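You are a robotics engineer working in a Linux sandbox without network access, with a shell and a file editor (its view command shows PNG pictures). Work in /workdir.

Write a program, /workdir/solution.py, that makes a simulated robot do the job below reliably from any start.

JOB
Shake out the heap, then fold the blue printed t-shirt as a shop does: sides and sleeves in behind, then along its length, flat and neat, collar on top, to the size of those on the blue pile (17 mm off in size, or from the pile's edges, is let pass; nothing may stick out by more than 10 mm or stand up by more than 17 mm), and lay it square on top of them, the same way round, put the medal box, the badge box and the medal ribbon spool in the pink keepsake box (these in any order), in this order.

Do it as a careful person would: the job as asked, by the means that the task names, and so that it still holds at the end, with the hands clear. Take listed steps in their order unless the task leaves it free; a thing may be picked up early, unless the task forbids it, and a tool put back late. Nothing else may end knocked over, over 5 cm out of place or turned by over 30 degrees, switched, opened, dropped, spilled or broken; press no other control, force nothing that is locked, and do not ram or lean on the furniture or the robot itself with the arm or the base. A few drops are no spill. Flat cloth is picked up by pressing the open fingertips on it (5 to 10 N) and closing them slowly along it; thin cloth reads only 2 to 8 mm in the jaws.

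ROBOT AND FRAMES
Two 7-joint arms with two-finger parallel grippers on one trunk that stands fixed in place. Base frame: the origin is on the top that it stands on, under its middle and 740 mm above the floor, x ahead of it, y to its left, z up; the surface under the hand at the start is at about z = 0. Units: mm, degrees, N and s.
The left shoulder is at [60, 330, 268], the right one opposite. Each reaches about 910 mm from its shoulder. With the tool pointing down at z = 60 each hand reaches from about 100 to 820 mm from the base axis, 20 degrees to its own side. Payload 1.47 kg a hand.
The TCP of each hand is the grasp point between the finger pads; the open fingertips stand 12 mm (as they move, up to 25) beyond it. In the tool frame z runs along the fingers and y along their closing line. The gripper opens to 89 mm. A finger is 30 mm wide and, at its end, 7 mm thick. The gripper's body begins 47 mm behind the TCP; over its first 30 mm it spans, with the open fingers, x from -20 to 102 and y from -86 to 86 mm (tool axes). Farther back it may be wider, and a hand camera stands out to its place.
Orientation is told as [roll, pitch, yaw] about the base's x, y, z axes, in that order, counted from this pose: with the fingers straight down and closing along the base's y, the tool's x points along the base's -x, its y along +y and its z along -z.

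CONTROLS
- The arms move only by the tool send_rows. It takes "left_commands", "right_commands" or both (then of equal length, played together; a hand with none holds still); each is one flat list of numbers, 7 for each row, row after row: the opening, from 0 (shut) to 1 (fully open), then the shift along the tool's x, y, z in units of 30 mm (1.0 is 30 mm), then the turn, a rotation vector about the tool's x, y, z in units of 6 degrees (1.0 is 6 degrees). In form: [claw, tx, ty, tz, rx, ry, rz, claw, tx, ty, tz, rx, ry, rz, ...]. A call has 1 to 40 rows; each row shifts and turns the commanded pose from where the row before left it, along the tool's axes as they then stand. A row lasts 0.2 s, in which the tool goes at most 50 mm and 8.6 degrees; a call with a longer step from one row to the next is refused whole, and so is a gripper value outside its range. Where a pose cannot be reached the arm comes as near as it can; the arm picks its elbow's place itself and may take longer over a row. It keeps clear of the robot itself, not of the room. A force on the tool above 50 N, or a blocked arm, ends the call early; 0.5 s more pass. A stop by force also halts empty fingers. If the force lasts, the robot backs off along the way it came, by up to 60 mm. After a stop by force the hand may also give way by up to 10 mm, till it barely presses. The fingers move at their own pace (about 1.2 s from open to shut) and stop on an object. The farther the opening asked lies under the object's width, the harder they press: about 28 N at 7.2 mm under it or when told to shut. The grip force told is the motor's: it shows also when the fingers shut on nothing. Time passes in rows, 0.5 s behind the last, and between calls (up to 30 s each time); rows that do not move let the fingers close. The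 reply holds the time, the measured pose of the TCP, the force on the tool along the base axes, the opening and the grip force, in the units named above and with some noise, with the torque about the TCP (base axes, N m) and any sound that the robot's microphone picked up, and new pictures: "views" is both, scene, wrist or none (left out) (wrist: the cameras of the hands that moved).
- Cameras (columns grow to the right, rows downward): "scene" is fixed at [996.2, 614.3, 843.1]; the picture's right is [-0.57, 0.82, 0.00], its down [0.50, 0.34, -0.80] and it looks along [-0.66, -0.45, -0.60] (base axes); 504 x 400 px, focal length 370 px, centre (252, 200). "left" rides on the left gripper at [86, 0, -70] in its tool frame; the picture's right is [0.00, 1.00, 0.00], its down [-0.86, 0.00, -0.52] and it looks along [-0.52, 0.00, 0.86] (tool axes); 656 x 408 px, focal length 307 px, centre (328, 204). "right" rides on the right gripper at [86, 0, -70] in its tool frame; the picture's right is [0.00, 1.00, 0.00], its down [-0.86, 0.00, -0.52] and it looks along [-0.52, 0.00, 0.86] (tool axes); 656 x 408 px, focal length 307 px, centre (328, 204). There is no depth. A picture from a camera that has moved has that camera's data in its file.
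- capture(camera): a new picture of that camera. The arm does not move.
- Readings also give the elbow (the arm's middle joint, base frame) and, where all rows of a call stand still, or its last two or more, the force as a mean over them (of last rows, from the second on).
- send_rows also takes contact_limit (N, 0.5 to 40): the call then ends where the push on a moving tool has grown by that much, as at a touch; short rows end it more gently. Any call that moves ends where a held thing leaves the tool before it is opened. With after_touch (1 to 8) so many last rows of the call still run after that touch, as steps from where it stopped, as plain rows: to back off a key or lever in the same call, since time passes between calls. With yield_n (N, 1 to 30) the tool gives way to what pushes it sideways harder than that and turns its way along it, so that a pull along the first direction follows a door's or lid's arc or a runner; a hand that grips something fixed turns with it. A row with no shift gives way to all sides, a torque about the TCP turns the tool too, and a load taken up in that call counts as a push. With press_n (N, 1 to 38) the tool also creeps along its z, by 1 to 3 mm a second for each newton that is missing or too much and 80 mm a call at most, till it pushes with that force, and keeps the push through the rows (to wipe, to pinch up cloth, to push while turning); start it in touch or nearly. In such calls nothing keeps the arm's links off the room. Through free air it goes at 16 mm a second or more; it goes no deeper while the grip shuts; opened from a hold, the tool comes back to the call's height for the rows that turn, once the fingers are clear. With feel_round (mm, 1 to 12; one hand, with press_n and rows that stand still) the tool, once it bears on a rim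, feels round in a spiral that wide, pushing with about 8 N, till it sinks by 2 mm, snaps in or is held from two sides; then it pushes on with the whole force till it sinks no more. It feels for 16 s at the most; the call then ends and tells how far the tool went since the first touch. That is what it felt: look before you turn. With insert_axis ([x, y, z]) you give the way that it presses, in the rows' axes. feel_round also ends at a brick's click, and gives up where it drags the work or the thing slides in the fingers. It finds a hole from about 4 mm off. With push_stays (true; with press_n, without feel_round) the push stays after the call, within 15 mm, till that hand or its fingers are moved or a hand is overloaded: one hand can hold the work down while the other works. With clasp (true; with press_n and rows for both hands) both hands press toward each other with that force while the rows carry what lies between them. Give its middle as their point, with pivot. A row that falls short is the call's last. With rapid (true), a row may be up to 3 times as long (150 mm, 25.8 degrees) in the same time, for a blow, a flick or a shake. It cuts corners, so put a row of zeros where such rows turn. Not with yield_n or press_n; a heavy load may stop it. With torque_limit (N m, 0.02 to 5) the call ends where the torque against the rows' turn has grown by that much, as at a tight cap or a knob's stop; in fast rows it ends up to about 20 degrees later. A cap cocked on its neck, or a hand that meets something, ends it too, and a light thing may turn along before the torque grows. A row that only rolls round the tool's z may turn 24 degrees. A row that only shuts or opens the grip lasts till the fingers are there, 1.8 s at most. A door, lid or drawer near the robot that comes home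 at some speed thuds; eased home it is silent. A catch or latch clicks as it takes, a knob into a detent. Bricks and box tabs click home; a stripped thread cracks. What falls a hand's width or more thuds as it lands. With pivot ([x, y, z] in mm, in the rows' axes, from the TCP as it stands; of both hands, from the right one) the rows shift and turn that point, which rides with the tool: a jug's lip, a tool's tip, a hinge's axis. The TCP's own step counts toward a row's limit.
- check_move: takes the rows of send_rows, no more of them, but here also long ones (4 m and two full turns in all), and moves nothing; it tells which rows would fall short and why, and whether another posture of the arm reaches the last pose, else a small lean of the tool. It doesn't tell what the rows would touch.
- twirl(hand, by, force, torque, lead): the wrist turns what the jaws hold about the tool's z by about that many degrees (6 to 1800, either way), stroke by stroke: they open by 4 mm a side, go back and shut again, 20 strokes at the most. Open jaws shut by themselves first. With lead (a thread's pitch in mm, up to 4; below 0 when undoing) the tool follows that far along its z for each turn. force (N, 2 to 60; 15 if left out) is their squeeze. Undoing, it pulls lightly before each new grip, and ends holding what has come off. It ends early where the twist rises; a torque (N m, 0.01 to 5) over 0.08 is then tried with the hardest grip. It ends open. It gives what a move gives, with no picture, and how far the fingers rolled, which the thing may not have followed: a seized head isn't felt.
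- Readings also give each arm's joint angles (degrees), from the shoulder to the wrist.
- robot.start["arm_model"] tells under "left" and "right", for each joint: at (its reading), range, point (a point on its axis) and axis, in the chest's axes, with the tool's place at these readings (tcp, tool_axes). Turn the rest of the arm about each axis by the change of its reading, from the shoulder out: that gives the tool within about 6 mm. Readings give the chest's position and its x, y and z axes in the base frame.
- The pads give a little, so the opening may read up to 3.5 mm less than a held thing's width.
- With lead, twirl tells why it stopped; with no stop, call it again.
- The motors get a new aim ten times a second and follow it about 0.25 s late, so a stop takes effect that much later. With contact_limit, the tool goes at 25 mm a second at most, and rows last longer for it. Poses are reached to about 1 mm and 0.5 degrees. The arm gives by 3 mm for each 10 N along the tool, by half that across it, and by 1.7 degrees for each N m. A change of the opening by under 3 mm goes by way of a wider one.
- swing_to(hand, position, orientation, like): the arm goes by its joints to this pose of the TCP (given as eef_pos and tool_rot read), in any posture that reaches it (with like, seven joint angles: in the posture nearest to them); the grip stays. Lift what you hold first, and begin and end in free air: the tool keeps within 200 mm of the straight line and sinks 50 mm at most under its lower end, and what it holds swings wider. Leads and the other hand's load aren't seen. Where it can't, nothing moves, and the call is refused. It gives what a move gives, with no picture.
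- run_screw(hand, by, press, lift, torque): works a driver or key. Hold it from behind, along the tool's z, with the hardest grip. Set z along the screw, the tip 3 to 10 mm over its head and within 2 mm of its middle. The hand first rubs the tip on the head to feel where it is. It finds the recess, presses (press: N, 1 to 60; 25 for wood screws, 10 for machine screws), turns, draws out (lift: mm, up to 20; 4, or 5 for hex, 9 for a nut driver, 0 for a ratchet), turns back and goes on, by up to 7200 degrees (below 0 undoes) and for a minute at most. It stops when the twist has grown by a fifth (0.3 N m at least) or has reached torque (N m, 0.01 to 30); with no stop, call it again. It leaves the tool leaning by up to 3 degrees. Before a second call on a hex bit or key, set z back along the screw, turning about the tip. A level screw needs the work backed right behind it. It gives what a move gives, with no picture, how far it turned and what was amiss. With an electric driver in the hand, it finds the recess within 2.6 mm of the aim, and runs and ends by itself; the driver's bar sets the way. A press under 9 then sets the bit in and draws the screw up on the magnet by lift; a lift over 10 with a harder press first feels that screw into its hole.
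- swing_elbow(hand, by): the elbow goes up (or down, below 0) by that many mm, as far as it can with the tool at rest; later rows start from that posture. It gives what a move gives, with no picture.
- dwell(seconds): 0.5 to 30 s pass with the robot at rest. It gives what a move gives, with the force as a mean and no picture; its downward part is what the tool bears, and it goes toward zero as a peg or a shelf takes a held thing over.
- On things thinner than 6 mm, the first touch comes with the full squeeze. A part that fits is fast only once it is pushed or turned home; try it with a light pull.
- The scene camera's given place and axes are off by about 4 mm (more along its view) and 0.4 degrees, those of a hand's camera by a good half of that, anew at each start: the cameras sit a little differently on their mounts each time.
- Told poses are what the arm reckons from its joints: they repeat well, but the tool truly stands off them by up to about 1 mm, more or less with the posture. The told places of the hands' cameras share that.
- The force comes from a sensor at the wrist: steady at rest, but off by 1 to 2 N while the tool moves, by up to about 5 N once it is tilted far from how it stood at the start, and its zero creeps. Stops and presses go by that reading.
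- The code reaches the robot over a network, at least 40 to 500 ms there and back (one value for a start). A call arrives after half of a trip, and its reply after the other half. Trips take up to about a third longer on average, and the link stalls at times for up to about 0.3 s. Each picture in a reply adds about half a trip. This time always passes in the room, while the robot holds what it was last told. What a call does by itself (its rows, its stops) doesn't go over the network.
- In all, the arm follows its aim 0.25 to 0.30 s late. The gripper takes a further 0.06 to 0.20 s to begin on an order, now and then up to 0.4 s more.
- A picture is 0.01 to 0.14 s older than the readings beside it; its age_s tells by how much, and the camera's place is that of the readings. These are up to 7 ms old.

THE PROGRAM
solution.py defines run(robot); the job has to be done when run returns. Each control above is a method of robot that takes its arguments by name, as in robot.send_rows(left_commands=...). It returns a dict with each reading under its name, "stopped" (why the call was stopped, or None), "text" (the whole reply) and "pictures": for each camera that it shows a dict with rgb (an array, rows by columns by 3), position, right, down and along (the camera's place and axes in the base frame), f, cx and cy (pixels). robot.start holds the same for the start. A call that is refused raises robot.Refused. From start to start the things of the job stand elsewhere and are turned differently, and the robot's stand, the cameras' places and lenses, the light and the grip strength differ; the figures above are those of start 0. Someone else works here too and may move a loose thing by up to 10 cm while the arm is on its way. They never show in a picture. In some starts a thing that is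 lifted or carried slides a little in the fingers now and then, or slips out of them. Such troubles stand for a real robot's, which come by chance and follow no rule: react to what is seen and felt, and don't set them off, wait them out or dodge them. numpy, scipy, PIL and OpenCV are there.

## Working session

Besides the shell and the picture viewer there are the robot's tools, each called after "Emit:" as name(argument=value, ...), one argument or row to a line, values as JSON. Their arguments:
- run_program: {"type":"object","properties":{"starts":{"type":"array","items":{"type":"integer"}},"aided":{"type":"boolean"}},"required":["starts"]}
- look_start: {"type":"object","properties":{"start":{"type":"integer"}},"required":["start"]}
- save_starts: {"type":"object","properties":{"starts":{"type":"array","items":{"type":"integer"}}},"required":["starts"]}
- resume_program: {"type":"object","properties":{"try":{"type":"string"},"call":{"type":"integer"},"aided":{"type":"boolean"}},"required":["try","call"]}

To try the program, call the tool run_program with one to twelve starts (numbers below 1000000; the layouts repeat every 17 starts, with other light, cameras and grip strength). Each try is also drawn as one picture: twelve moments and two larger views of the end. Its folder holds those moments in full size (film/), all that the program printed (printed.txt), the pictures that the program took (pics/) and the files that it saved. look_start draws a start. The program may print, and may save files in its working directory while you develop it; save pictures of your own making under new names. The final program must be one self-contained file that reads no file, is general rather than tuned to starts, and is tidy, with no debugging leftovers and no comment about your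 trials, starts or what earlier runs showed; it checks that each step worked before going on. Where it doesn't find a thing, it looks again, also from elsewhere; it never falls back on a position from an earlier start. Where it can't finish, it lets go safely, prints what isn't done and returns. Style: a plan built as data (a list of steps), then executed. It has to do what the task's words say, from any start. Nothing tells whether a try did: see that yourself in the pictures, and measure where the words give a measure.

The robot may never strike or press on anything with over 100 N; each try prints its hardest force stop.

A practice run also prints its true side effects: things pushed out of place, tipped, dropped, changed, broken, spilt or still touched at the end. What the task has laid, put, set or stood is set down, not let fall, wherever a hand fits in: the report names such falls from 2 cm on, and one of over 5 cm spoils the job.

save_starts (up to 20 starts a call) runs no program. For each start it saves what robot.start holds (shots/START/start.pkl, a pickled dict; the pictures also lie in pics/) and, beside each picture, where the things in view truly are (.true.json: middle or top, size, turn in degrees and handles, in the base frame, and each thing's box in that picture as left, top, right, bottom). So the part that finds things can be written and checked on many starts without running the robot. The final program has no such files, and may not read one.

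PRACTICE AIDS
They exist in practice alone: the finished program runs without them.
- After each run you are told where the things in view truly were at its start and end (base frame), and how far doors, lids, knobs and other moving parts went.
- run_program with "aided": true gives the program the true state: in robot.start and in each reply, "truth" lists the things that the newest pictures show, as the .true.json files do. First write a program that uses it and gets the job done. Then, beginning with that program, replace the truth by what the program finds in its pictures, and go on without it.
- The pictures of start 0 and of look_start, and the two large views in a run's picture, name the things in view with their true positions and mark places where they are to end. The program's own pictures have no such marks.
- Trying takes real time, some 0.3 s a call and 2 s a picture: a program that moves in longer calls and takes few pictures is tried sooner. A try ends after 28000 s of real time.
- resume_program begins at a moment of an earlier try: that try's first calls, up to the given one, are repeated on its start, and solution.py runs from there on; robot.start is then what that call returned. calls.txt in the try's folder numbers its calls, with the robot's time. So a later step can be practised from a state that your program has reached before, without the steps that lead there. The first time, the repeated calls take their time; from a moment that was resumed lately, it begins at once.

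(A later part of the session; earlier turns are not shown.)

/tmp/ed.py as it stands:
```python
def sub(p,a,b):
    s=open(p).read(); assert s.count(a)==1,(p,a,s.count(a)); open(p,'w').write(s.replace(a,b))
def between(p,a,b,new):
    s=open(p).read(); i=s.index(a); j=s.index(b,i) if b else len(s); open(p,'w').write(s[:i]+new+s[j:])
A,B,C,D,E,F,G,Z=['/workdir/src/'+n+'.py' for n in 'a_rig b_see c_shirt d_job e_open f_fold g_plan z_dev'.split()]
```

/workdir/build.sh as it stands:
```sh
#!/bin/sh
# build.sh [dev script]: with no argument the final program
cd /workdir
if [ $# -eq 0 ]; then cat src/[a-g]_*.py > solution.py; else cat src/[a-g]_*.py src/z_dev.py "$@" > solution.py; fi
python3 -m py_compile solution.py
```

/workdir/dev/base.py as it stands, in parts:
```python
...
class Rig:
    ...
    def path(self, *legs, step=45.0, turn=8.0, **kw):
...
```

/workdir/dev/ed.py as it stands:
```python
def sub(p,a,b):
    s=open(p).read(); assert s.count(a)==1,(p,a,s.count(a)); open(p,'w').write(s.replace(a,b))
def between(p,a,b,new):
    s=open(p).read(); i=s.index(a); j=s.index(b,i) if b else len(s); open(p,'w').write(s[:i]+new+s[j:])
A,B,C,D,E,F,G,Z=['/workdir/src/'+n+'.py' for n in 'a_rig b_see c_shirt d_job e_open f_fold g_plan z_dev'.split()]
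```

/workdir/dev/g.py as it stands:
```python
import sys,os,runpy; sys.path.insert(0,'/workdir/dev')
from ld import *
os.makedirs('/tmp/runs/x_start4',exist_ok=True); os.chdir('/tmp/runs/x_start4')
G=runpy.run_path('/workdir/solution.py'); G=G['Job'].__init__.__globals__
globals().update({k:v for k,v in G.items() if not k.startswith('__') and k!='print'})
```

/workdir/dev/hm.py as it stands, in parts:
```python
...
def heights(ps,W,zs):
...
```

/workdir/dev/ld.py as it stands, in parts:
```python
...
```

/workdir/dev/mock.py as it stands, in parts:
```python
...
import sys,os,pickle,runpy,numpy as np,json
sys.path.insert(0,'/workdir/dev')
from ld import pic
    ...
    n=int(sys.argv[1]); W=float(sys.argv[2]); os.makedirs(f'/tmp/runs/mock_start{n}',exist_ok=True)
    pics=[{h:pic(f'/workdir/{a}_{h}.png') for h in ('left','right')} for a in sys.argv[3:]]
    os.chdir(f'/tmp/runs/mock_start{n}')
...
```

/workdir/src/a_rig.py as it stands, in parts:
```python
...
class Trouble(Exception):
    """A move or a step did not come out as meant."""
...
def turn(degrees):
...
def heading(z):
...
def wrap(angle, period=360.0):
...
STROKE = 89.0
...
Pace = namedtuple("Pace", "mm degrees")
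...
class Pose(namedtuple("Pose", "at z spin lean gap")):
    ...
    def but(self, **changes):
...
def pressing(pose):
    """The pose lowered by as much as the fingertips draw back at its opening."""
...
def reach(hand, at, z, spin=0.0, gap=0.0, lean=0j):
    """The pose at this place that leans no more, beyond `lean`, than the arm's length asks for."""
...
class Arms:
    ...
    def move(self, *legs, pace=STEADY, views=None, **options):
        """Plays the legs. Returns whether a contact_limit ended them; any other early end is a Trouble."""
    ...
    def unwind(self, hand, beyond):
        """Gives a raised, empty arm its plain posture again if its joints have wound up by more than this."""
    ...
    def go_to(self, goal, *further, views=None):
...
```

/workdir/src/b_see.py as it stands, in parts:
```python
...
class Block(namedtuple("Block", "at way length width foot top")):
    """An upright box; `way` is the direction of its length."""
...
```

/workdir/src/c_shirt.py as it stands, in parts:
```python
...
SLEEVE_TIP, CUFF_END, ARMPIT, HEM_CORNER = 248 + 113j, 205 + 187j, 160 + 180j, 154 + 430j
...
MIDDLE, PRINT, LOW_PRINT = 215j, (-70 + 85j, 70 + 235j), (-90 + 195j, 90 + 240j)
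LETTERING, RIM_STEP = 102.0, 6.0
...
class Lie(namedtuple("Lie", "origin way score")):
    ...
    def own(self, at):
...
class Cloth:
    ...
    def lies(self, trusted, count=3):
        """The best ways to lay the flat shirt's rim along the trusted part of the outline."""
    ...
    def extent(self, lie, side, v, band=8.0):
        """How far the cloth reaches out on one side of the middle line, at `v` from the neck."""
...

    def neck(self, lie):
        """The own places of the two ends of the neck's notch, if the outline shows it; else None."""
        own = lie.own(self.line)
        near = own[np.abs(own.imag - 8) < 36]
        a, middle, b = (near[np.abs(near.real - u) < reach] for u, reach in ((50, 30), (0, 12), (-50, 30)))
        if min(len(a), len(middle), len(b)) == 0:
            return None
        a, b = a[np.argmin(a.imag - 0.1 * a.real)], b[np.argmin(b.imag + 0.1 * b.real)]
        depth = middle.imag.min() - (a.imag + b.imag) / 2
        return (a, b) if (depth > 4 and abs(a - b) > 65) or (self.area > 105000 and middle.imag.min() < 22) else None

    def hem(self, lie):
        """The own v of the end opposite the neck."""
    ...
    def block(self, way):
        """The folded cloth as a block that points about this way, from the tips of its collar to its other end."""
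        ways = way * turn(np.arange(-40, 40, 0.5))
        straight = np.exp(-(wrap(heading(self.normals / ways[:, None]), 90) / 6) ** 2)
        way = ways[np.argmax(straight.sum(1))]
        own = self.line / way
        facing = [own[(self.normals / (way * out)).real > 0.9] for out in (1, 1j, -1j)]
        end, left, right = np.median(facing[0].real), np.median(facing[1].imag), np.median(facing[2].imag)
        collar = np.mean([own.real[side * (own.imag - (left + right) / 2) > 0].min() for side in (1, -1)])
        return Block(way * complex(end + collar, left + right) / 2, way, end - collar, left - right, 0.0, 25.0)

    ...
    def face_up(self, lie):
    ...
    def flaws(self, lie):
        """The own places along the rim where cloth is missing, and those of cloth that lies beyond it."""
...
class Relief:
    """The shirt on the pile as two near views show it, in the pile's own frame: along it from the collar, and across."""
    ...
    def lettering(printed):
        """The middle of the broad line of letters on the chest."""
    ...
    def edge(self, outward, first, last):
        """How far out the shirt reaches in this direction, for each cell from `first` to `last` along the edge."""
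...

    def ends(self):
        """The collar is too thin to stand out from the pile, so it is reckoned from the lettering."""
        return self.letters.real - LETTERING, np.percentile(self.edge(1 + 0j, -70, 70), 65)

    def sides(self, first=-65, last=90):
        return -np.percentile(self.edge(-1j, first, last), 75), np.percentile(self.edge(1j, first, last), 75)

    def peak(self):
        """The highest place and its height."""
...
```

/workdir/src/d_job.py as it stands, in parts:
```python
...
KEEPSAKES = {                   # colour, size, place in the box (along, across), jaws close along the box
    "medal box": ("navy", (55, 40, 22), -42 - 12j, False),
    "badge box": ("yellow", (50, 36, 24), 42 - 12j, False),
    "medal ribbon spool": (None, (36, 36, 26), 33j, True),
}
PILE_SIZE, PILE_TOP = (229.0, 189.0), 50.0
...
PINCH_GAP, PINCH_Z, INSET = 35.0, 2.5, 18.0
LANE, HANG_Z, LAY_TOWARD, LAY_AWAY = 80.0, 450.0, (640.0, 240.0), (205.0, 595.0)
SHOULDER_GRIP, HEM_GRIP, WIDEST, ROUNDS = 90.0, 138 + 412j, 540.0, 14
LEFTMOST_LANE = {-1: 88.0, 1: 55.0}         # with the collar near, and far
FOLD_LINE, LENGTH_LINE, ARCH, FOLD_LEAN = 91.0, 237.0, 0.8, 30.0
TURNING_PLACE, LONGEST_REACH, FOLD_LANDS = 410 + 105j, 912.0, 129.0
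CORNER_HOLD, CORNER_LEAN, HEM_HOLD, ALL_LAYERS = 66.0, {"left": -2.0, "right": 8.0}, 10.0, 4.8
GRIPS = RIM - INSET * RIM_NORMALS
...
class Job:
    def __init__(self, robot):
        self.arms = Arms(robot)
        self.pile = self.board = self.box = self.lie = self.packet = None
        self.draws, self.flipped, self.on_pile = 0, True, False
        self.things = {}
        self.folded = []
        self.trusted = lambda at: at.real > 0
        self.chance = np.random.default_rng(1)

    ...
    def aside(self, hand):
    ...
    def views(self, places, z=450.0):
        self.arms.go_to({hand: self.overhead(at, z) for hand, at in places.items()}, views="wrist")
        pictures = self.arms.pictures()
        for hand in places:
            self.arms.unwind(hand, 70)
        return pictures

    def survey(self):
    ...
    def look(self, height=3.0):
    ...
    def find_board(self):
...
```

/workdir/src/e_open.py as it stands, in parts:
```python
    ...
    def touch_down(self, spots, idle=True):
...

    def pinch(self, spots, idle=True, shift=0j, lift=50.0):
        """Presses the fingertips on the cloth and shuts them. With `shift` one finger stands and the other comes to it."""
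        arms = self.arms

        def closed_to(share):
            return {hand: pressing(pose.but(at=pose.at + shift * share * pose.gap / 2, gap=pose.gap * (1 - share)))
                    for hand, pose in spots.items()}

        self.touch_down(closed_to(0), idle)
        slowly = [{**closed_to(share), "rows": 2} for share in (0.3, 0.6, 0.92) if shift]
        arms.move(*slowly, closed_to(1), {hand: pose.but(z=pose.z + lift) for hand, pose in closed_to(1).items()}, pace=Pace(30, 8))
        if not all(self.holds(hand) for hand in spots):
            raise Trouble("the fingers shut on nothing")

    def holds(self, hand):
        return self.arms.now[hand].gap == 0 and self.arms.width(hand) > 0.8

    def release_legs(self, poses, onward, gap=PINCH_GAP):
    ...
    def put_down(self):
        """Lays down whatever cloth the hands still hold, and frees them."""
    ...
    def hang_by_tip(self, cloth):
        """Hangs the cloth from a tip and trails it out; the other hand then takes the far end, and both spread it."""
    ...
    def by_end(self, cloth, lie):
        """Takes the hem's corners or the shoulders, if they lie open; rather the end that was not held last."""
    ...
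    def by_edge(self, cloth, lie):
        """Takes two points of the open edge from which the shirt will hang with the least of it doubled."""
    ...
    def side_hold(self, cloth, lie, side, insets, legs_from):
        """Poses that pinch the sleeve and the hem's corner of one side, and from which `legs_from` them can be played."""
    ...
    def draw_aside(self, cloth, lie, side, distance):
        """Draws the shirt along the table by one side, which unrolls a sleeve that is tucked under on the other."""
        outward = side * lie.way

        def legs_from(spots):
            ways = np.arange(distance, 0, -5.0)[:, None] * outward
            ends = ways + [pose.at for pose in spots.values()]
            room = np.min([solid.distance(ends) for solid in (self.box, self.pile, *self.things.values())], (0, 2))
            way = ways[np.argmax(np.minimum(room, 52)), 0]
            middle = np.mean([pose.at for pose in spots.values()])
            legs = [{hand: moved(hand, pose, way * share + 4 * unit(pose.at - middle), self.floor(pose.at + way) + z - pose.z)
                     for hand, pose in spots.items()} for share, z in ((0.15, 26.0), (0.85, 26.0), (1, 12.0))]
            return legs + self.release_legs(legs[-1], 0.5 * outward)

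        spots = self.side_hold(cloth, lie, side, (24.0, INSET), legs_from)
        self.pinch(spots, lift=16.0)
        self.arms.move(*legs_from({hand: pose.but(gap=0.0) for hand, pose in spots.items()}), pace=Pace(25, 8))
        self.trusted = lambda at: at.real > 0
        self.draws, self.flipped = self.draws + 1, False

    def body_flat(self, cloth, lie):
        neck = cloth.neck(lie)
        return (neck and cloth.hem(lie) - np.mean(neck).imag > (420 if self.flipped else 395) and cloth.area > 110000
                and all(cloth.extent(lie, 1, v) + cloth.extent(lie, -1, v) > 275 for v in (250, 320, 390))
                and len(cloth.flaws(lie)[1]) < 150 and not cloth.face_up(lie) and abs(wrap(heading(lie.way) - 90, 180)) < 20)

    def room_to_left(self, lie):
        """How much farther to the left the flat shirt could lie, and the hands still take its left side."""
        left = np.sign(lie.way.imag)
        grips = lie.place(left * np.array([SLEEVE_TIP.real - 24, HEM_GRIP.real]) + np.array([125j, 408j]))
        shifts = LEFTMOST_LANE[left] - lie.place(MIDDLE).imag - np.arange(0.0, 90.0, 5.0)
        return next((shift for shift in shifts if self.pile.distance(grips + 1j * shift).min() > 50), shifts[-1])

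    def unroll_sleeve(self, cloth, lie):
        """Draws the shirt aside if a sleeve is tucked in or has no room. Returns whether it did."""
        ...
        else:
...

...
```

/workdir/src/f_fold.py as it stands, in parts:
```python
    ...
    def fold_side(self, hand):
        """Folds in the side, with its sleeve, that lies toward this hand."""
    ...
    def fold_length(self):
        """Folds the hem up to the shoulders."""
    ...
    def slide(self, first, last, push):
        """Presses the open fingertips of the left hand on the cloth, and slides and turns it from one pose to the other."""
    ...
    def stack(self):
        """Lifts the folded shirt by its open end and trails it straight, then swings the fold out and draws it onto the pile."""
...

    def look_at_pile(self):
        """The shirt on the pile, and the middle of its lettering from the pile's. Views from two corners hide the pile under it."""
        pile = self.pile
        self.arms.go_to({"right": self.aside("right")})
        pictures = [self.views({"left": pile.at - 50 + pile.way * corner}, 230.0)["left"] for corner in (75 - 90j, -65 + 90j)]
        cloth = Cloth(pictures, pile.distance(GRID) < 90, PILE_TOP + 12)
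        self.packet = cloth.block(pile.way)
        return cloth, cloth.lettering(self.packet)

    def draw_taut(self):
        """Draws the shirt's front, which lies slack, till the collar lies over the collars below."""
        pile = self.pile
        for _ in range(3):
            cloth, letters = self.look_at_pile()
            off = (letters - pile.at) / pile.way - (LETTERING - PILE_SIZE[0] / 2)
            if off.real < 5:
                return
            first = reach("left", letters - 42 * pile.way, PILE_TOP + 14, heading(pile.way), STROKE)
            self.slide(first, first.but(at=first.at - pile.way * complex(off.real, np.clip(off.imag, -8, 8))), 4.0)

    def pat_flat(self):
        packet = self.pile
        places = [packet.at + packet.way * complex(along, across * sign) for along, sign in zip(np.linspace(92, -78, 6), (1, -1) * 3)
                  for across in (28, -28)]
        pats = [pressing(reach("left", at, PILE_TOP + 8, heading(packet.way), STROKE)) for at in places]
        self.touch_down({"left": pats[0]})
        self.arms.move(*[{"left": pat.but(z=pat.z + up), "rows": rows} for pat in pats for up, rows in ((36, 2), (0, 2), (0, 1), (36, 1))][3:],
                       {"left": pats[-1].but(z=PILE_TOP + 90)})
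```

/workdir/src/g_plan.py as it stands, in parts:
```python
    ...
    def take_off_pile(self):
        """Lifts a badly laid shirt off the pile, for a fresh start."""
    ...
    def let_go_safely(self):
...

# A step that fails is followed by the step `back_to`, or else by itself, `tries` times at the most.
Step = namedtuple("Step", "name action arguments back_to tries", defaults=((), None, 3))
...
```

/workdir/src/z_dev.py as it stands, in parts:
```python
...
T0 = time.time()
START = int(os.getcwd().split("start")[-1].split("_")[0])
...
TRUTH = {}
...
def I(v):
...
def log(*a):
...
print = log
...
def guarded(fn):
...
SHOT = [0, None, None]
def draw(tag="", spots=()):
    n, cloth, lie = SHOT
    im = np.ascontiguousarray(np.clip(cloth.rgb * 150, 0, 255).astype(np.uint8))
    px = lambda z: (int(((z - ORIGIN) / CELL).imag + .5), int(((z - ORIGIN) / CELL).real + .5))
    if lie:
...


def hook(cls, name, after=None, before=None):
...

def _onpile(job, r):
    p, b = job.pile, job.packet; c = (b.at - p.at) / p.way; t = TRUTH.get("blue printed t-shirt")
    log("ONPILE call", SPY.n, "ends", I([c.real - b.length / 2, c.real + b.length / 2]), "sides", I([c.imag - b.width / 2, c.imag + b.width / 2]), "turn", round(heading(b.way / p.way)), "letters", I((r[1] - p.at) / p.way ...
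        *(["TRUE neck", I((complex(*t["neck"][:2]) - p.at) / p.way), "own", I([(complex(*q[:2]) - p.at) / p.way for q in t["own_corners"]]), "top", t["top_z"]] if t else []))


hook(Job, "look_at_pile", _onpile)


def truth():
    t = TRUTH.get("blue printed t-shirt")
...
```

```bash
cd /workdir && python3 - <<'E'
import sys; sys.path.insert(0,'/workdir/dev')
from ed import *
between(C,'    def ends(self):','    def sides(self','''    def ends(self):
        """Where the collar's tips are too thin to stand out from the pile, they are reckoned from the lettering."""
        tips = np.mean([self.edge(-1 + 0j, *band).max() for band in ((-75, -25), (25, 75))])
        return min(-tips, self.letters.real - LETTERING), np.percentile(self.edge(1 + 0j, -70, 70), 65)

''')
sub(C,'''        facing = [own[(self.normals / (way * out)).real > 0.9] for out in (1, 1j, -1j)]
''','''        facing = [own[(self.normals / (way * out)).real > 0.9] for out in (1, 1j, -1j)]
        if min(map(len, facing)) < 20:
            raise Trouble("the shirt has no straight edges")
''')
sub(D,'self.arms.unwind(hand, 70)','self.arms.unwind(hand, 27)')
sub(D,'''SHOULDER_GRIP, HEM_GRIP, WIDEST, ROUNDS = 90.0, 138 + 412j, 540.0, 14
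LEFTMOST_LANE = {-1: 88.0, 1: 55.0}         # with the collar near, and far
FOLD_LINE, LENGTH_LINE, ARCH, FOLD_LEAN = 91.0, 237.0, 0.8, 30.0
TURNING_PLACE, LONGEST_REACH, FOLD_LANDS = 410 + 105j, 912.0, 129.0
''','''SHOULDER_GRIP, HEM_GRIP, WIDEST, ROUNDS = 90.0, 138 + 412j, 540.0, 16
RIGHTMOST_LANE, LEFTMOST_LANE = -15.0, {-1: 88.0, 1: 55.0}          # with the collar near, and far
SLEEVE_OUT, SLEEVE_FOLDABLE = 226.0, 178.0
FOLD_LINE, LENGTH_LINE, ARCH, FOLD_LEAN = 93.0, 237.0, 0.8, 30.0
TURNING_PLACE, LONGEST_REACH, FOLD_LANDS = 410 + 105j, 912.0, 121.0
COLLAR_LANDS, LEEWAY, FLAT, HIGHEST = -112.0, 17.0, 32.0, 41.0
''')
# pinch with retries
between(E,'    def pinch(self, spots','    def holds(self','''    def pinch(self, spots, idle=True, shift=0j, lift=50.0):
        """Presses the fingertips on the cloth and shuts them. With `shift` one finger stands and the other comes to it."""
        def closed_to(share, up):
            return {hand: pressing(pose.but(at=pose.at + shift * share * pose.gap / 2, z=pose.z + up, gap=pose.gap * (1 - share)))
                    for hand, pose in spots.items()}

        self.touch_down(closed_to(0, 0), idle)
        for deeper in (0.0, 1.5, 3.0):
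            again = [{**closed_to(0, up), "rows": 3} for up in (lift, -deeper) if deeper]
            slowly = [{**closed_to(share, -deeper), "rows": 2} for share in (0.3, 0.6, 0.92) if shift]
            self.arms.move(*again, *slowly, closed_to(1, -deeper), closed_to(1, lift), pace=Pace(30, 8))
            spots = {hand: pose for hand, pose in spots.items() if not self.holds(hand)}
            if not spots:
                return
        raise Trouble("the fingers shut on nothing")

''')
sub(E,'''        spots = self.side_hold(cloth, lie, side, (24.0, INSET), legs_from)
''','''        self.draws, self.flipped = self.draws + 1, False
        spots = self.side_hold(cloth, lie, side, (24.0, INSET), legs_from)
''')
between(E,'''        self.draws, self.flipped = self.draws + 1, False

    def body_flat''','    def room_to_left','''
    def body_flat(self, cloth, lie):
        """Whether the shirt lies print down and along the lane, with no more tucked under than its sleeves and a seam."""
        neck, shoulders = cloth.neck(lie), [cloth.extent(lie, side, 50.0) for side in (1, -1)]
        return (neck and cloth.hem(lie) - np.mean(neck).imag > (420 if self.flipped else 404) and cloth.area > 110000
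                and min(shoulders) > 130 and sum(shoulders) > 295 and cloth.narrowest(lie) > 275
                and len(cloth.flaws(lie)[1]) < 150 and not cloth.face_up(lie) and abs(wrap(heading(lie.way) - 90, 180)) < 20)

    def foldable(self, cloth, lie):
        return (min(cloth.sleeve(lie, side) for side in (1, -1)) > SLEEVE_FOLDABLE and cloth.narrowest(lie) > 300
                and cloth.hem(lie) - np.mean(cloth.neck(lie)).imag > 414 and lie.place(MIDDLE).imag > RIGHTMOST_LANE - 20)

''')
between(E,'    def unroll_sleeve(self',None,'''    def straighten(self, cloth, lie):
        """Draws the shirt aside if a side is tucked under or has no room. Returns whether it did."""
        left, room, lane = np.sign(lie.way.imag), self.room_to_left(lie), lie.place(MIDDLE).imag
        tucked = {side: max((SLEEVE_TIP.real - cloth.sleeve(lie, side)) * (cloth.sleeve(lie, side) < SLEEVE_OUT),
                            25 * (cloth.narrowest(lie) <= 300)) for side in (1, -1)}
        needed = {side: min(2 * tucked[side] + 15, 150.0) * (tucked[side] > 0) for side in tucked}
        if self.draws == 0 and (needed[left] or needed[-left] > max(room, 0) + 15):
            self.draw_aside(cloth, lie, -left, max(needed[left], needed[-left] - room, 15 - room))
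        elif room < -15:
            self.draw_aside(cloth, lie, -left, 15 - room)
        elif room > 25 and (needed[-left] and self.draws < 2 or lane < RIGHTMOST_LANE):
            self.draw_aside(cloth, lie, left, np.clip(needed[-left], min(room, 70 - lane), room + 10))
        else:
            return False
        return True

    def open_out(self):
        """Shakes the heap out till the shirt lies flat and print down, its length toward the robot."""
        self.find_board()
        self.folded, shaken, weak = [], False, 5
        for _ in range(ROUNDS):
            try:
                cloth = self.look()
                lie = (cloth.lies(self.trusted) or [None])[0]
                if shaken and lie and self.body_flat(cloth, lie):
                    if self.draws < 3 and self.straighten(cloth, lie):
                        continue
                    if self.foldable(cloth, lie):
                        self.lie = lie
                        return
                shaken, weak = True, 0 if lie and lie.score > 380 else weak + 1
                if not (lie and lie.score > 230 and weak < 5 and (self.by_end(cloth, lie) or self.by_edge(cloth, lie))):
                    weak = 1
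                    self.hang_by_tip(cloth)
            except Trouble as trouble:
                print(f"opening the shirt out: {trouble}")
                self.put_down()
        raise Trouble("the shirt would not lie flat")
''')
sub(C,'''    def neck(self, lie):''','''    def sleeve(self, lie, side):
        return self.extent(lie, side, 135.0, 45.0)

    def narrowest(self, lie):
        return min(self.extent(lie, 1, v) + self.extent(lie, -1, v) for v in (250, 320, 390))

    def neck(self, lie):''')
between(F,'    def look_at_pile(self):',None,'''    def look_at_pile(self):
        self.arms.go_to({"right": self.aside("right")})
        self.relief = Relief([self.views({"left": self.pile.at - 20 + across}, 290.0)["left"] for across in (70j, -70j)], self.pile)
        return self.relief

    def on_top(self, own, height, gap=STROKE):
        """The left hand's pose at a place in the pile's own frame, its fingers closing across the pile."""
        return reach("left", self.pile.at + self.pile.way * own, PILE_TOP + height, heading(self.pile.way), gap)

    def draw_taut(self):
        """Draws the shirt's front, where it lies slack, till the collar lies over the collars below."""
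        for _ in range(3):
            letters = self.look_at_pile().letters
            off = letters - LETTERING - COLLAR_LANDS
            if off.real < 6:
                return
            self.slide(self.on_top(letters - 42, 14), self.on_top(letters - 42 - complex(off.real, np.clip(off.imag, -8, 8)), 14), 4.0)

    def pat(self, places, height, gap):
        pats = [pressing(self.on_top(own, height, gap)) for own in places]
        self.touch_down({"left": pats[0]})
        legs = [{"left": pat.but(z=pat.z + up), "rows": rows} for pat in pats for up, rows in ((36, 2), (0, 2), (0, 1), (36, 1))]
        self.arms.move(*legs[3:], {"left": pats[-1].but(z=PILE_TOP + 90)})

    def pat_flat(self):
        """Pats the shirt all over, and then where it still stands up."""
        self.pat([complex(along, across * sign) for along, sign in zip(np.linspace(92, -78, 6), (1, -1) * 3) for across in (28, -28)],
                 8.0, STROKE)
        for _ in range(3):
            place, height = self.look_at_pile().peak()
            if height < FLAT:
                return
            middle = complex(np.clip(place.real, -70, 70), np.clip(place.imag, -50, 50))
            self.pat(middle + np.array([25 - 9j, 25 + 9j, 9j, -9j, -25 - 9j, -25 + 9j]), 6.0, 44.0)
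        self.look_at_pile()

    def check_pile(self):
        (collar, fold), (right, left), (_, height) = self.relief.ends(), self.relief.sides(), self.relief.peak()
        edges = np.array([-collar, fold, left, -right]) - np.repeat(PILE_SIZE, 2) / 2
        if max(np.abs(edges).max(), np.abs(edges.reshape(2, 2).sum(1)).max()) > LEEWAY or height > HIGHEST:
            raise Trouble(f"it is {fold - collar:.0f} by {left - right:.0f} mm, {height:.0f} mm high, "
                          f"and up to {np.abs(edges).max():.0f} mm off the pile's edges")
''')
sub(D,'self.pile = self.board = self.box = self.lie = self.packet = None','self.pile = self.board = self.box = self.lie = self.packet = self.relief = None')
between(G,'# A step that fails',None,'''# A step that fails is followed by the step `back_to`, or else by itself, `tries` times at the most. If it still fails,
# the job ends there, unless the later steps can do without it.
Step = namedtuple("Step", "name action arguments back_to tries needed", defaults=((), None, 3, True))
SHAKE_OUT = "shake the shirt out and lay it flat"
PLAN = [
    Step("find the pile and the keepsake box", Job.survey),
    *[Step(f"stand the {name} out of the shirt's way", Job.set_aside, (name,)) for name in KEEPSAKES],
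    Step(SHAKE_OUT, Job.shake_out, tries=2),
    Step("fold one side in", Job.fold_side, ("left",), SHAKE_OUT),
    Step("fold the other side in", Job.fold_side, ("right",), SHAKE_OUT),
    Step("fold the shirt along its length", Job.fold_length, (), SHAKE_OUT),
    Step("lay the shirt on the pile", Job.stack, (), SHAKE_OUT),
    Step("draw its front taut", Job.draw_taut, (), SHAKE_OUT),
    Step("pat it flat", Job.pat_flat, (), SHAKE_OUT),
    Step("have it lie flat and square on the pile", Job.check_pile, (), SHAKE_OUT, needed=False),
    *[Step(f"put the {name} in the keepsake box", Job.put_in_box, (name,)) for name in KEEPSAKES],
    Step("see that all three lie in the box", Job.check_box),
    Step("draw the hands back", Job.withdraw),
]


def run(robot):
    job, names = Job(robot), [step.name for step in PLAN]
    failures, undone, index = dict.fromkeys(names, 0), [], 0
    while index < len(PLAN):
        step = PLAN[index]
        try:
            step.action(job, *step.arguments)
            index += 1
        except Trouble as trouble:
            print(f"could not {step.name}: {trouble}")
            job.let_go_safely()
            failures[step.name] += 1
            if failures[step.name] < step.tries:
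                index = names.index(step.back_to or step.name)
            else:
                following = len(PLAN) if step.needed else index + 1
                undone, index = undone + names[index:following], following
    print("Not done: " + "; ".join(undone) if undone else "The job is done.")
''')
between(Z,'def _onpile','hook(Job, "look_at_pile"','''def _onpile(job, r):
    p = job.pile; t = TRUTH.get("blue printed t-shirt"); e, s = r.ends(), r.sides(); T = ""
    if t:
        o = (np.array(t["corners"])[:, :2] @ (1, 1j) - p.at) / p.way
        T = f"TRUE along {I([o.real.min(), o.real.max()])} across {I([o.imag.min(), o.imag.max()])} top {t['top_z'] - 50:.0f} neck {I((complex(*t['neck'][:2]) - p.at) / p.way)}"
    log("ONPILE call", SPY.n, "ends", I(e), "L", round(e[1] - e[0]), "sides", I(s), "W", round(s[1] - s[0]), "letters", I(r.letters), "peak", I(r.peak()[0]), round(r.peak()[1]), "med", round(np.median(r.heights[r.inner])), T)
    log("STEREO", SPY.n, I(p.at), round(heading(p.way))); log("TRUTH")


''')
E
cat > dev/full.py <<'E'

LIMIT = 3600
if START % 2: SLEEVE_OUT = SLEEVE_FOLDABLE + 2
log("SLEEVE_OUT", SLEEVE_OUT)
def _budget(job, *a, **k):
    if time.time() - T0 > LIMIT: raise Exception("wall budget used up")
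hook(Job, "hang_from", before=_budget); hook(Job, "hang_by_tip", before=_budget)
def _logged(step):
    def action(job, *a):
        log("STEP", step.name, "call", SPY.n, "t", SPY.t); step.action(job, *a)
    return step._replace(action=action, tries=1 if not step.needed and START % 3 else step.tries)
PLAN[:] = [_logged(s) for s in PLAN]
run = guarded(run)
E
./build.sh dev/full.py; sed -n 126,217p src/d_job.py; cat dev/e9.py dev/m9.sh
```

```text
            fingers = thing.at + closing * np.outer([1, -1], width / 2 + np.array([24 - 15j, 24, 24 + 15j, 10 - 15j, 10 + 15j]))
            room = min([np.abs(self.box.distance(fingers)).min()] + [other.distance(fingers).min() for other in others])
            for cost, pose in stances("right", thing.at, thing.foot + 5, closing, min(STROKE, width + 24)):
                options.append((cost + extra + 6 * max(0, 6 - room), pose, width))
        if not options:
            raise Trouble(f"the {name} is out of reach")
        return min(options, key=lambda option: option[0])[1:]

    def take(self, name):
        """Picks a keepsake up. Returns the pose in which it was gripped and the thing as it stood."""
        arms, thing = self.arms, self.things.get(name) or self.search(name)
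        for _ in range(5):
            grasp, width = self.grasp_for(name, thing)
            arms.go_to({"right": grasp.but(z=140.0, gap=STROKE)}, {"right": grasp.but(z=100.0, gap=STROKE)}, views="wrist")
            before, thing = thing, self.spot(name, arms.pictures()["right"])
            if thing and abs(thing.at - before.at) < 12:
                break
            thing = thing or self.search(name)
        else:
            raise Trouble(f"the {name} does not stay where it is seen")
        grasp, width = self.grasp_for(name, thing)
        arms.move({"right": grasp.but(z=80.0)}, {"right": grasp.but(z=thing.top + 10)})
        if arms.move({"right": grasp}, contact_limit=8):
            raise Trouble(f"a finger came down on something beside the {name}")
        arms.move({"right": grasp.but(gap=0.0)}, {"right": grasp.but(z=grasp.z + 6, gap=0.0)})
        if abs(arms.width("right") + 1.5 - width) > 6:
            raise Trouble(f"the {name} is not well in the jaws")
        return grasp, thing

    def set_down(self, name, grasp, thing, at, closing, floor):
        arms = self.arms
        pitch = (grasp.lean / turn(grasp.spin)).real
        spins = [spin for spin in wrap(heading(closing) + 90, 180) + np.array([-180, 0, 180]) if twist("right", at, spin) < WRIST_TURN]
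        spin = min(spins, key=lambda spin: overreach("right", at, 20, pitch * turn(spin)) + 0.05 * abs(spin - grasp.spin))
        goal = Pose(at, floor + grasp.z - thing.foot, spin, pitch * turn(spin), 0.0)
        arms.move({"right": grasp.but(z=CARRY_Z, gap=0.0)}, {"right": goal.but(z=CARRY_Z)}, {"right": goal.but(z=goal.z + 22)})
        width = arms.width("right")
        if width < 10:
            raise Trouble(f"the {name} has left the jaws")
        arms.move({"right": goal.but(z=goal.z - 3)}, pace=Pace(3, 8), contact_limit=4)
        free = arms.now["right"].but(gap=min(STROKE, width + 16))
        arms.move({"right": free}, {"right": free.but(z=100.0)}, {"right": free.but(z=110.0, gap=STROKE)}, {"rows": 4}, views="wrist")
        return self.spot(name, arms.pictures()["right"])

    def release_keepsake(self):
        """Lowers whatever the right hand may hold till it rests, and frees the hand."""
        arms = self.arms
        if arms.now["right"].gap == 0 and arms.width("right") > 10:
            arms.move({"right": arms.now["right"].but(z=2.0)}, pace=Pace(4, 8), contact_limit=4)
        free = arms.now["right"].but(gap=min(STROKE, arms.width("right") + 16))
        arms.move({"right": free}, {"right": free.but(z=max(free.z, 110.0))})

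    def bring(self, name, destination, arrived):
        for _ in range(5):
            try:
                grasp, thing = self.take(name)
                thing = self.set_down(name, grasp, thing, *destination()) or self.search(name)
            except Trouble as trouble:
                print(f"{name}: {trouble}")
                self.release_keepsake()
                thing = self.search(name)
            if arrived(thing):
                return
        raise Trouble(f"the {name} would not be moved")

    def set_aside(self, name):
        """Stands a keepsake where the shirt will not sweep over it."""
        def free_place():
            places = (np.arange(300, 660, 10)[:, None] + 1j * np.arange(-410, -190, 10)).ravel()
            room = np.min([self.box.distance(places) - 58, np.abs(places - SHOULDER["right"]) - NEAREST]
                          + [self.board.distance(places) - 36 for _ in [0] if self.board]
                          + [np.abs(places - other.at) - 70 for key, other in self.things.items() if key != name], 0)
            return places[np.argmin(places.imag + 0.3 * places.real - 20 * np.minimum(room, 0))], 1j, 0.0

        self.bring(name, free_place, lambda thing: thing.at.imag < -185 and self.floor(thing.at) == 0)

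    def put_in_box(self, name):
        _, _, slot, lengthwise = KEEPSAKES[name]

        def its_place():
            way = self.box.way * np.sign(self.box.way.real + self.box.way.imag)
            return self.box.at + way * slot, way if lengthwise else 1j * way, BOX_FLOOR

        self.find_box()
        self.bring(name, its_place, lambda thing: self.box.distance(thing.corners()).max() < 3)

    def find_box(self):
        for offset in (-30, -90 + 60j, 20 + 100j):
            picture = self.views({"right": self.box.at + offset}, 300.0)["right"]
            box = find_block(picture, "pink", [BOX_SIZE], RIGHT_HALF)
            if box:
                self.box = box
@guarded
def run(robot):
    job = Job(robot); job.survey(); job.flipped = False
    job.lie = job.look().lies(job.trusted)[0]
    job.fold_side("left"); job.fold_side("right"); job.fold_length(); job.stack(); stereo(job)
    job.pat_flat(); stereo(job); job.look_at_pile(); job.take_off_pile(); job.let_go_safely()
cd /workdir; python3 dev/mock.py 4 3 runs/014_start4/pics/119 runs/014_start4/pics/122 runs/014_start4/pics/122 runs/014_start4/pics/130 runs/014_start4/pics/138 runs/014_start4/pics/119 runs/014_start4/pics/145 runs/017_start4/pics/158 2>&1 | tail; grep -A25 Traceback /tmp/runs/mock_start4/log.txt; tail -1 /tmp/runs/mock_start4/log.txt
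```

```bash
cd /workdir && cat > dev/full.py <<'E'

LIMIT = [3300]
if START % 2: SLEEVE_OUT = SLEEVE_FOLDABLE + 2
log("SLEEVE_OUT", SLEEVE_OUT)
def _budget(job, *a, **k):
    if time.time() - T0 > LIMIT[0]: raise Exception("wall budget used up")
hook(Job, "hang_from", before=_budget); hook(Job, "hang_by_tip", before=_budget)
hook(Job, "take_off_pile", before=lambda job: LIMIT.__setitem__(0, 0))
def _logged(step):
    def action(job, *a):
        log("STEP", step.name, "call", SPY.n, "t", SPY.t); step.action(job, *a)
    return step._replace(action=action)
PLAN[:] = [_logged(s) for s in PLAN]
run = guarded(run)
E
sed -i "s|pics=\[{h:pic(f'/workdir/{a}_{h}.png') for h in ('left','right')} for a in sys.argv\[3:\]\]|pics=[{h:pic(f'/workdir/{a}_{h if os.path.exists(f\"/workdir/{a}_{h}.png\") else \"left\"}.png') for h in ('left','right')} for a in sys.argv[3:]]|" dev/mock.py
cat > dev/e12.py <<'E'
@guarded
def run(robot):
    job = Job(robot); job.pile = Block(496+401j, turn(-6), 229, 189, 15, 50); job.box = Block(500-320j, 1+0j, 170, 130, 0, 45)
    job.draw_taut(); job.pat_flat()
    try: job.check_pile()
    except Trouble as t: print(t)
    job.take_off_pile(); job.let_go_safely()
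E
./build.sh dev/e12.py; R=runs/024_start112/pics; python3 dev/mock.py 10 3 $(for i in 1 2 3 4 5 6 7; do echo $R/157 $R/158; done) | tail; grep -v "^  #\|TRUTH\|STEREO" /tmp/runs/mock_start10/log.txt | cut -c1-200
cat > dev/e9.py <<'E'
@guarded
def run(robot):
    job = Job(robot); job.survey(); job.flipped = False
    job.lie = job.look().lies(job.trusted)[0]
    job.fold_side("left"); job.fold_side("right"); job.fold_length(); job.stack()
E
./build.sh dev/e9.py; sh dev/m9.sh
cat > dev/e13.py <<'E'
@guarded
def run(robot):
    job = Job(robot); job.survey(); job.flipped = False
    job.find_board = lambda: None
    job.open_out(); log("accepted")
E
./build.sh dev/e13.py; R=runs/024_start111/pics;  python3 dev/mock.py 9 3 $R/001 $R/079 $R/090 $R/096 $R/114 | tail -3;  grep -v "^  #" /tmp/runs/mock_start9/log.txt | cut -c1-200
```

```text
ok, robot time 87.2
Wed Dec 23 22:06:54 2026
ONPILE call 5 ends [-100,99] L 199 sides [-101,84] W 185 letters [2,-3] peak [58,45] 41 med 26 TRUE along [-105,118] across [-384,-195] top 63 neck [-84,-285]
SLIDE [456,402] [444,406] 0
ONPILE call 13 ends [-100,99] L 199 sides [-101,84] W 185 letters [2,-3] peak [58,45] 41 med 26 TRUE along [-105,118] across [-384,-195] top 63 neck [-84,-285]
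SLIDE [456,402] [444,406] 0
ONPILE call 21 ends [-100,99] L 199 sides [-101,84] W 185 letters [2,-3] peak [58,45] 41 med 26 TRUE along [-105,118] across [-384,-195] top 63 neck [-84,-285]
SLIDE [456,402] [444,406] 0
ONPILE call 32 ends [-100,99] L 199 sides [-101,84] W 185 letters [2,-3] peak [58,45] 41 med 26 TRUE along [-105,118] across [-384,-195] top 63 neck [-84,-285]
ONPILE call 39 ends [-100,99] L 199 sides [-101,84] W 185 letters [2,-3] peak [58,45] 41 med 26 TRUE along [-105,118] across [-384,-195] top 63 neck [-84,-285]
ONPILE call 46 ends [-100,99] L 199 sides [-101,84] W 185 letters [2,-3] peak [58,45] 41 med 26 TRUE along [-105,118] across [-384,-195] top 63 neck [-84,-285]
ONPILE call 53 ends [-100,99] L 199 sides [-101,84] W 185 letters [2,-3] peak [58,45] 41 med 26 TRUE along [-105,118] across [-384,-195] top 63 neck [-84,-285]
it is 199 by 185 mm, 41 mm high, and up to 16 mm off the pile's edges
PINCH take_off_pile l [492,361] z54 spin 84 lean 0
Traceback (most recent call last):
  File "/workdir/solution.py", line 1624, in run
    fn(SPY)
    ~~^^^^^
  File "/workdir/solution.py", line 1708, in run
    job.take_off_pile(); job.let_go_safely()
    ~~~~~~~~~~~~~~~~~^^
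  File "/workdir/solution.py", line 1502, in take_off_pile
    self.pinch({"left": spot})
    ~~~~~~~~~~^^^^^^^^^^^^^^^^
  File "/workdir/solution.py", line 1650, in wrapped
    if before: before(self, *a, **k)
               ~~~~~~^^^^^^^^^^^^^^^
  File "/workdir/solution.py", line 1670, in _pinch
    log("PINCH", who, *(f"{h[0]} {I(p.at)} z{p.z:.0f} spin {p.spin:.0f} lean {abs(p.lean):.0f}" + (f" own {I(SHOT[2].own(p.at))}" if SHOT[2] else "") for h, p in spots.items())); draw(who[:9], spots.i
                                                                                                                                                                                   ~~~~^^^^^^^^^^^^^^^^^
  File "/workdir/solution.py", line 1636, in draw
    im = np.ascontiguousarray(np.clip(cloth.rgb * 150, 0, 255).astype(np.uint8))
                                      ^^^^^^^^^
AttributeError: 'NoneType' object has no attribute 'rgb'

END t 87.2 wall 3
ok, robot time 101.8
END t 101.8 wall 3
ok, robot time 38.6
Wed Dec 23 22:07:03 2026
LOOK 1 call 2 area 112852 own [[480,64,1],[461,114,2],[485,208,1],[546,67,1]] neck [469,148,41] top 117.0 open 0.19
LIE [(577, 67), (471, 62), (401, 72)] [642,-37] down beyond 0 neck [[62,6],[-20,39]] hem 426 ext [[163,39],[248,94],[131,132],[137,150],[147,155]]
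PINCH hang_from l [331,230] z2 spin -4 lean 0 own [128,389] r [620,211] z10 spin -4 lean 36 own [221,115]
LOOK 2 call 10 area 134284 own [[480,64,1],[461,114,2],[485,208,1],[546,67,1]] neck [469,148,41] top 117.0 open 0.19
LIE [(716, 90), (411, 2), (399, 178)] [650,112] down beyond 0 neck [[54,0],[-44,0]] hem 429 ext [[178,161],[190,182],[157,159],[156,156],[153,147]]
PINCH draw_aside l [243,-23] z2 spin 1 lean 0 own [-131,408] r [566,-21] z2 spin 1 lean 0 own [-132,85]
LOOK 3 call 15 area 140044 own [[480,64,1],[461,114,2],[485,208,1],[546,67,1]] neck [469,148,41] top 117.0 open 0.19
LIE [(1155, 89), (600, 96), (441, 82)] [647,-53] down beyond 0 neck [[54,-2],[-43,-4]] hem 432 ext [[177,163],[244,181],[156,156],[156,156],[154,157]]
PINCH draw_aside l [240,85] z2 spin -0 lean 0 own [135,408] r [543,174] z3 spin -0 lean 4 own [226,105]
LOOK 4 call 20 area 146040 own [[480,64,1],[461,114,2],[485,208,1],[546,67,1]] neck [469,148,41] top 117.0 open 0.19
LIE [(1219, 92), (533, 83), (270, -119)] [645,61] down beyond 0 neck [[54,-2],[-51,-2]] hem 433 ext [[191,174],[237,232],[158,160],[157,157],[153,154]]
accepted
END t 38.6 wall 3
```

```bash
cd /workdir && python3 - <<'E'
import sys; sys.path.insert(0,'/workdir/dev')
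from ed import *
sub(Z,'''    n, cloth, lie = SHOT
''','''    n, cloth, lie = SHOT
    if cloth is None: return
''')
E
./build.sh dev/e12.py; R=runs/024_start112/pics; python3 dev/mock.py 10 3 $(for i in 1 2 3 4 5 6 7; do echo $R/157 $R/158; done) | tail; tail -12 /tmp/runs/mock_start10/log.txt | cut -c1-150; ./build.sh dev/full.py
```

```text
ok, robot time 104.0
it is 199 by 185 mm, 41 mm high, and up to 16 mm off the pile's edges
PINCH take_off_pile l [492,361] z54 spin 84 lean 0
  #54 pinch:986 t90 w3 |l [492,361,76] F[0,0,0] g59.865168539325836 j[103,-44,-80,104,-44,86,-151] |r [420,-250,425] F[0,0,0] g88.8 j[62,-22,-22,119,-
  #55 pinch:990 t91 w3 |l [492,361,130] F[0,0,0] g3.0 j[103,-44,-80,104,-44,86,-151] 
  #56 take_off_pile:1503 t95 w3 |l [532,84,543] F[0,0,0] g3.0 j[103,-44,-80,104,-44,86,-151] 
  #57 put_down:1014 t96 w3 |r [420,-250,425] F[0,0,0] g88.8 j[62,-22,-22,119,-8,82,-138] 
  #58 put_down:1017 t99 w3 |l [320,80,65] F[0,0,0] g3.0 j[103,-44,-80,104,-44,86,-151] 
  #59 put_down:1026 t100 w3 |l [320,80,155] F[0,0,0] g34.92134831460674 j[103,-44,-80,104,-44,86,-151] 
  #60 release_keepsake:903 t101 w3 |r [420,-250,425] F[0,0,0] g88.8 j[62,-22,-22,119,-8,82,-138] 
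  #61 put_down:1014 t103 w3 |l [420,410,425] F[0,0,0] g88.8 j[103,-44,-80,104,-44,86,-151] |r [420,-250,425] F[0,0,0] g88.8 j[62,-22,-22,119,-8,82,-13
  #62 withdraw:1520 t104 w3 |l [420,410,425] F[0,0,0] g88.8 j[103,-44,-80,104,-44,86,-151] |r [420,-250,425] F[0,0,0] g88.8 j[62,-22,-22,119,-8,82,-13
END t 104.0 wall 3
```

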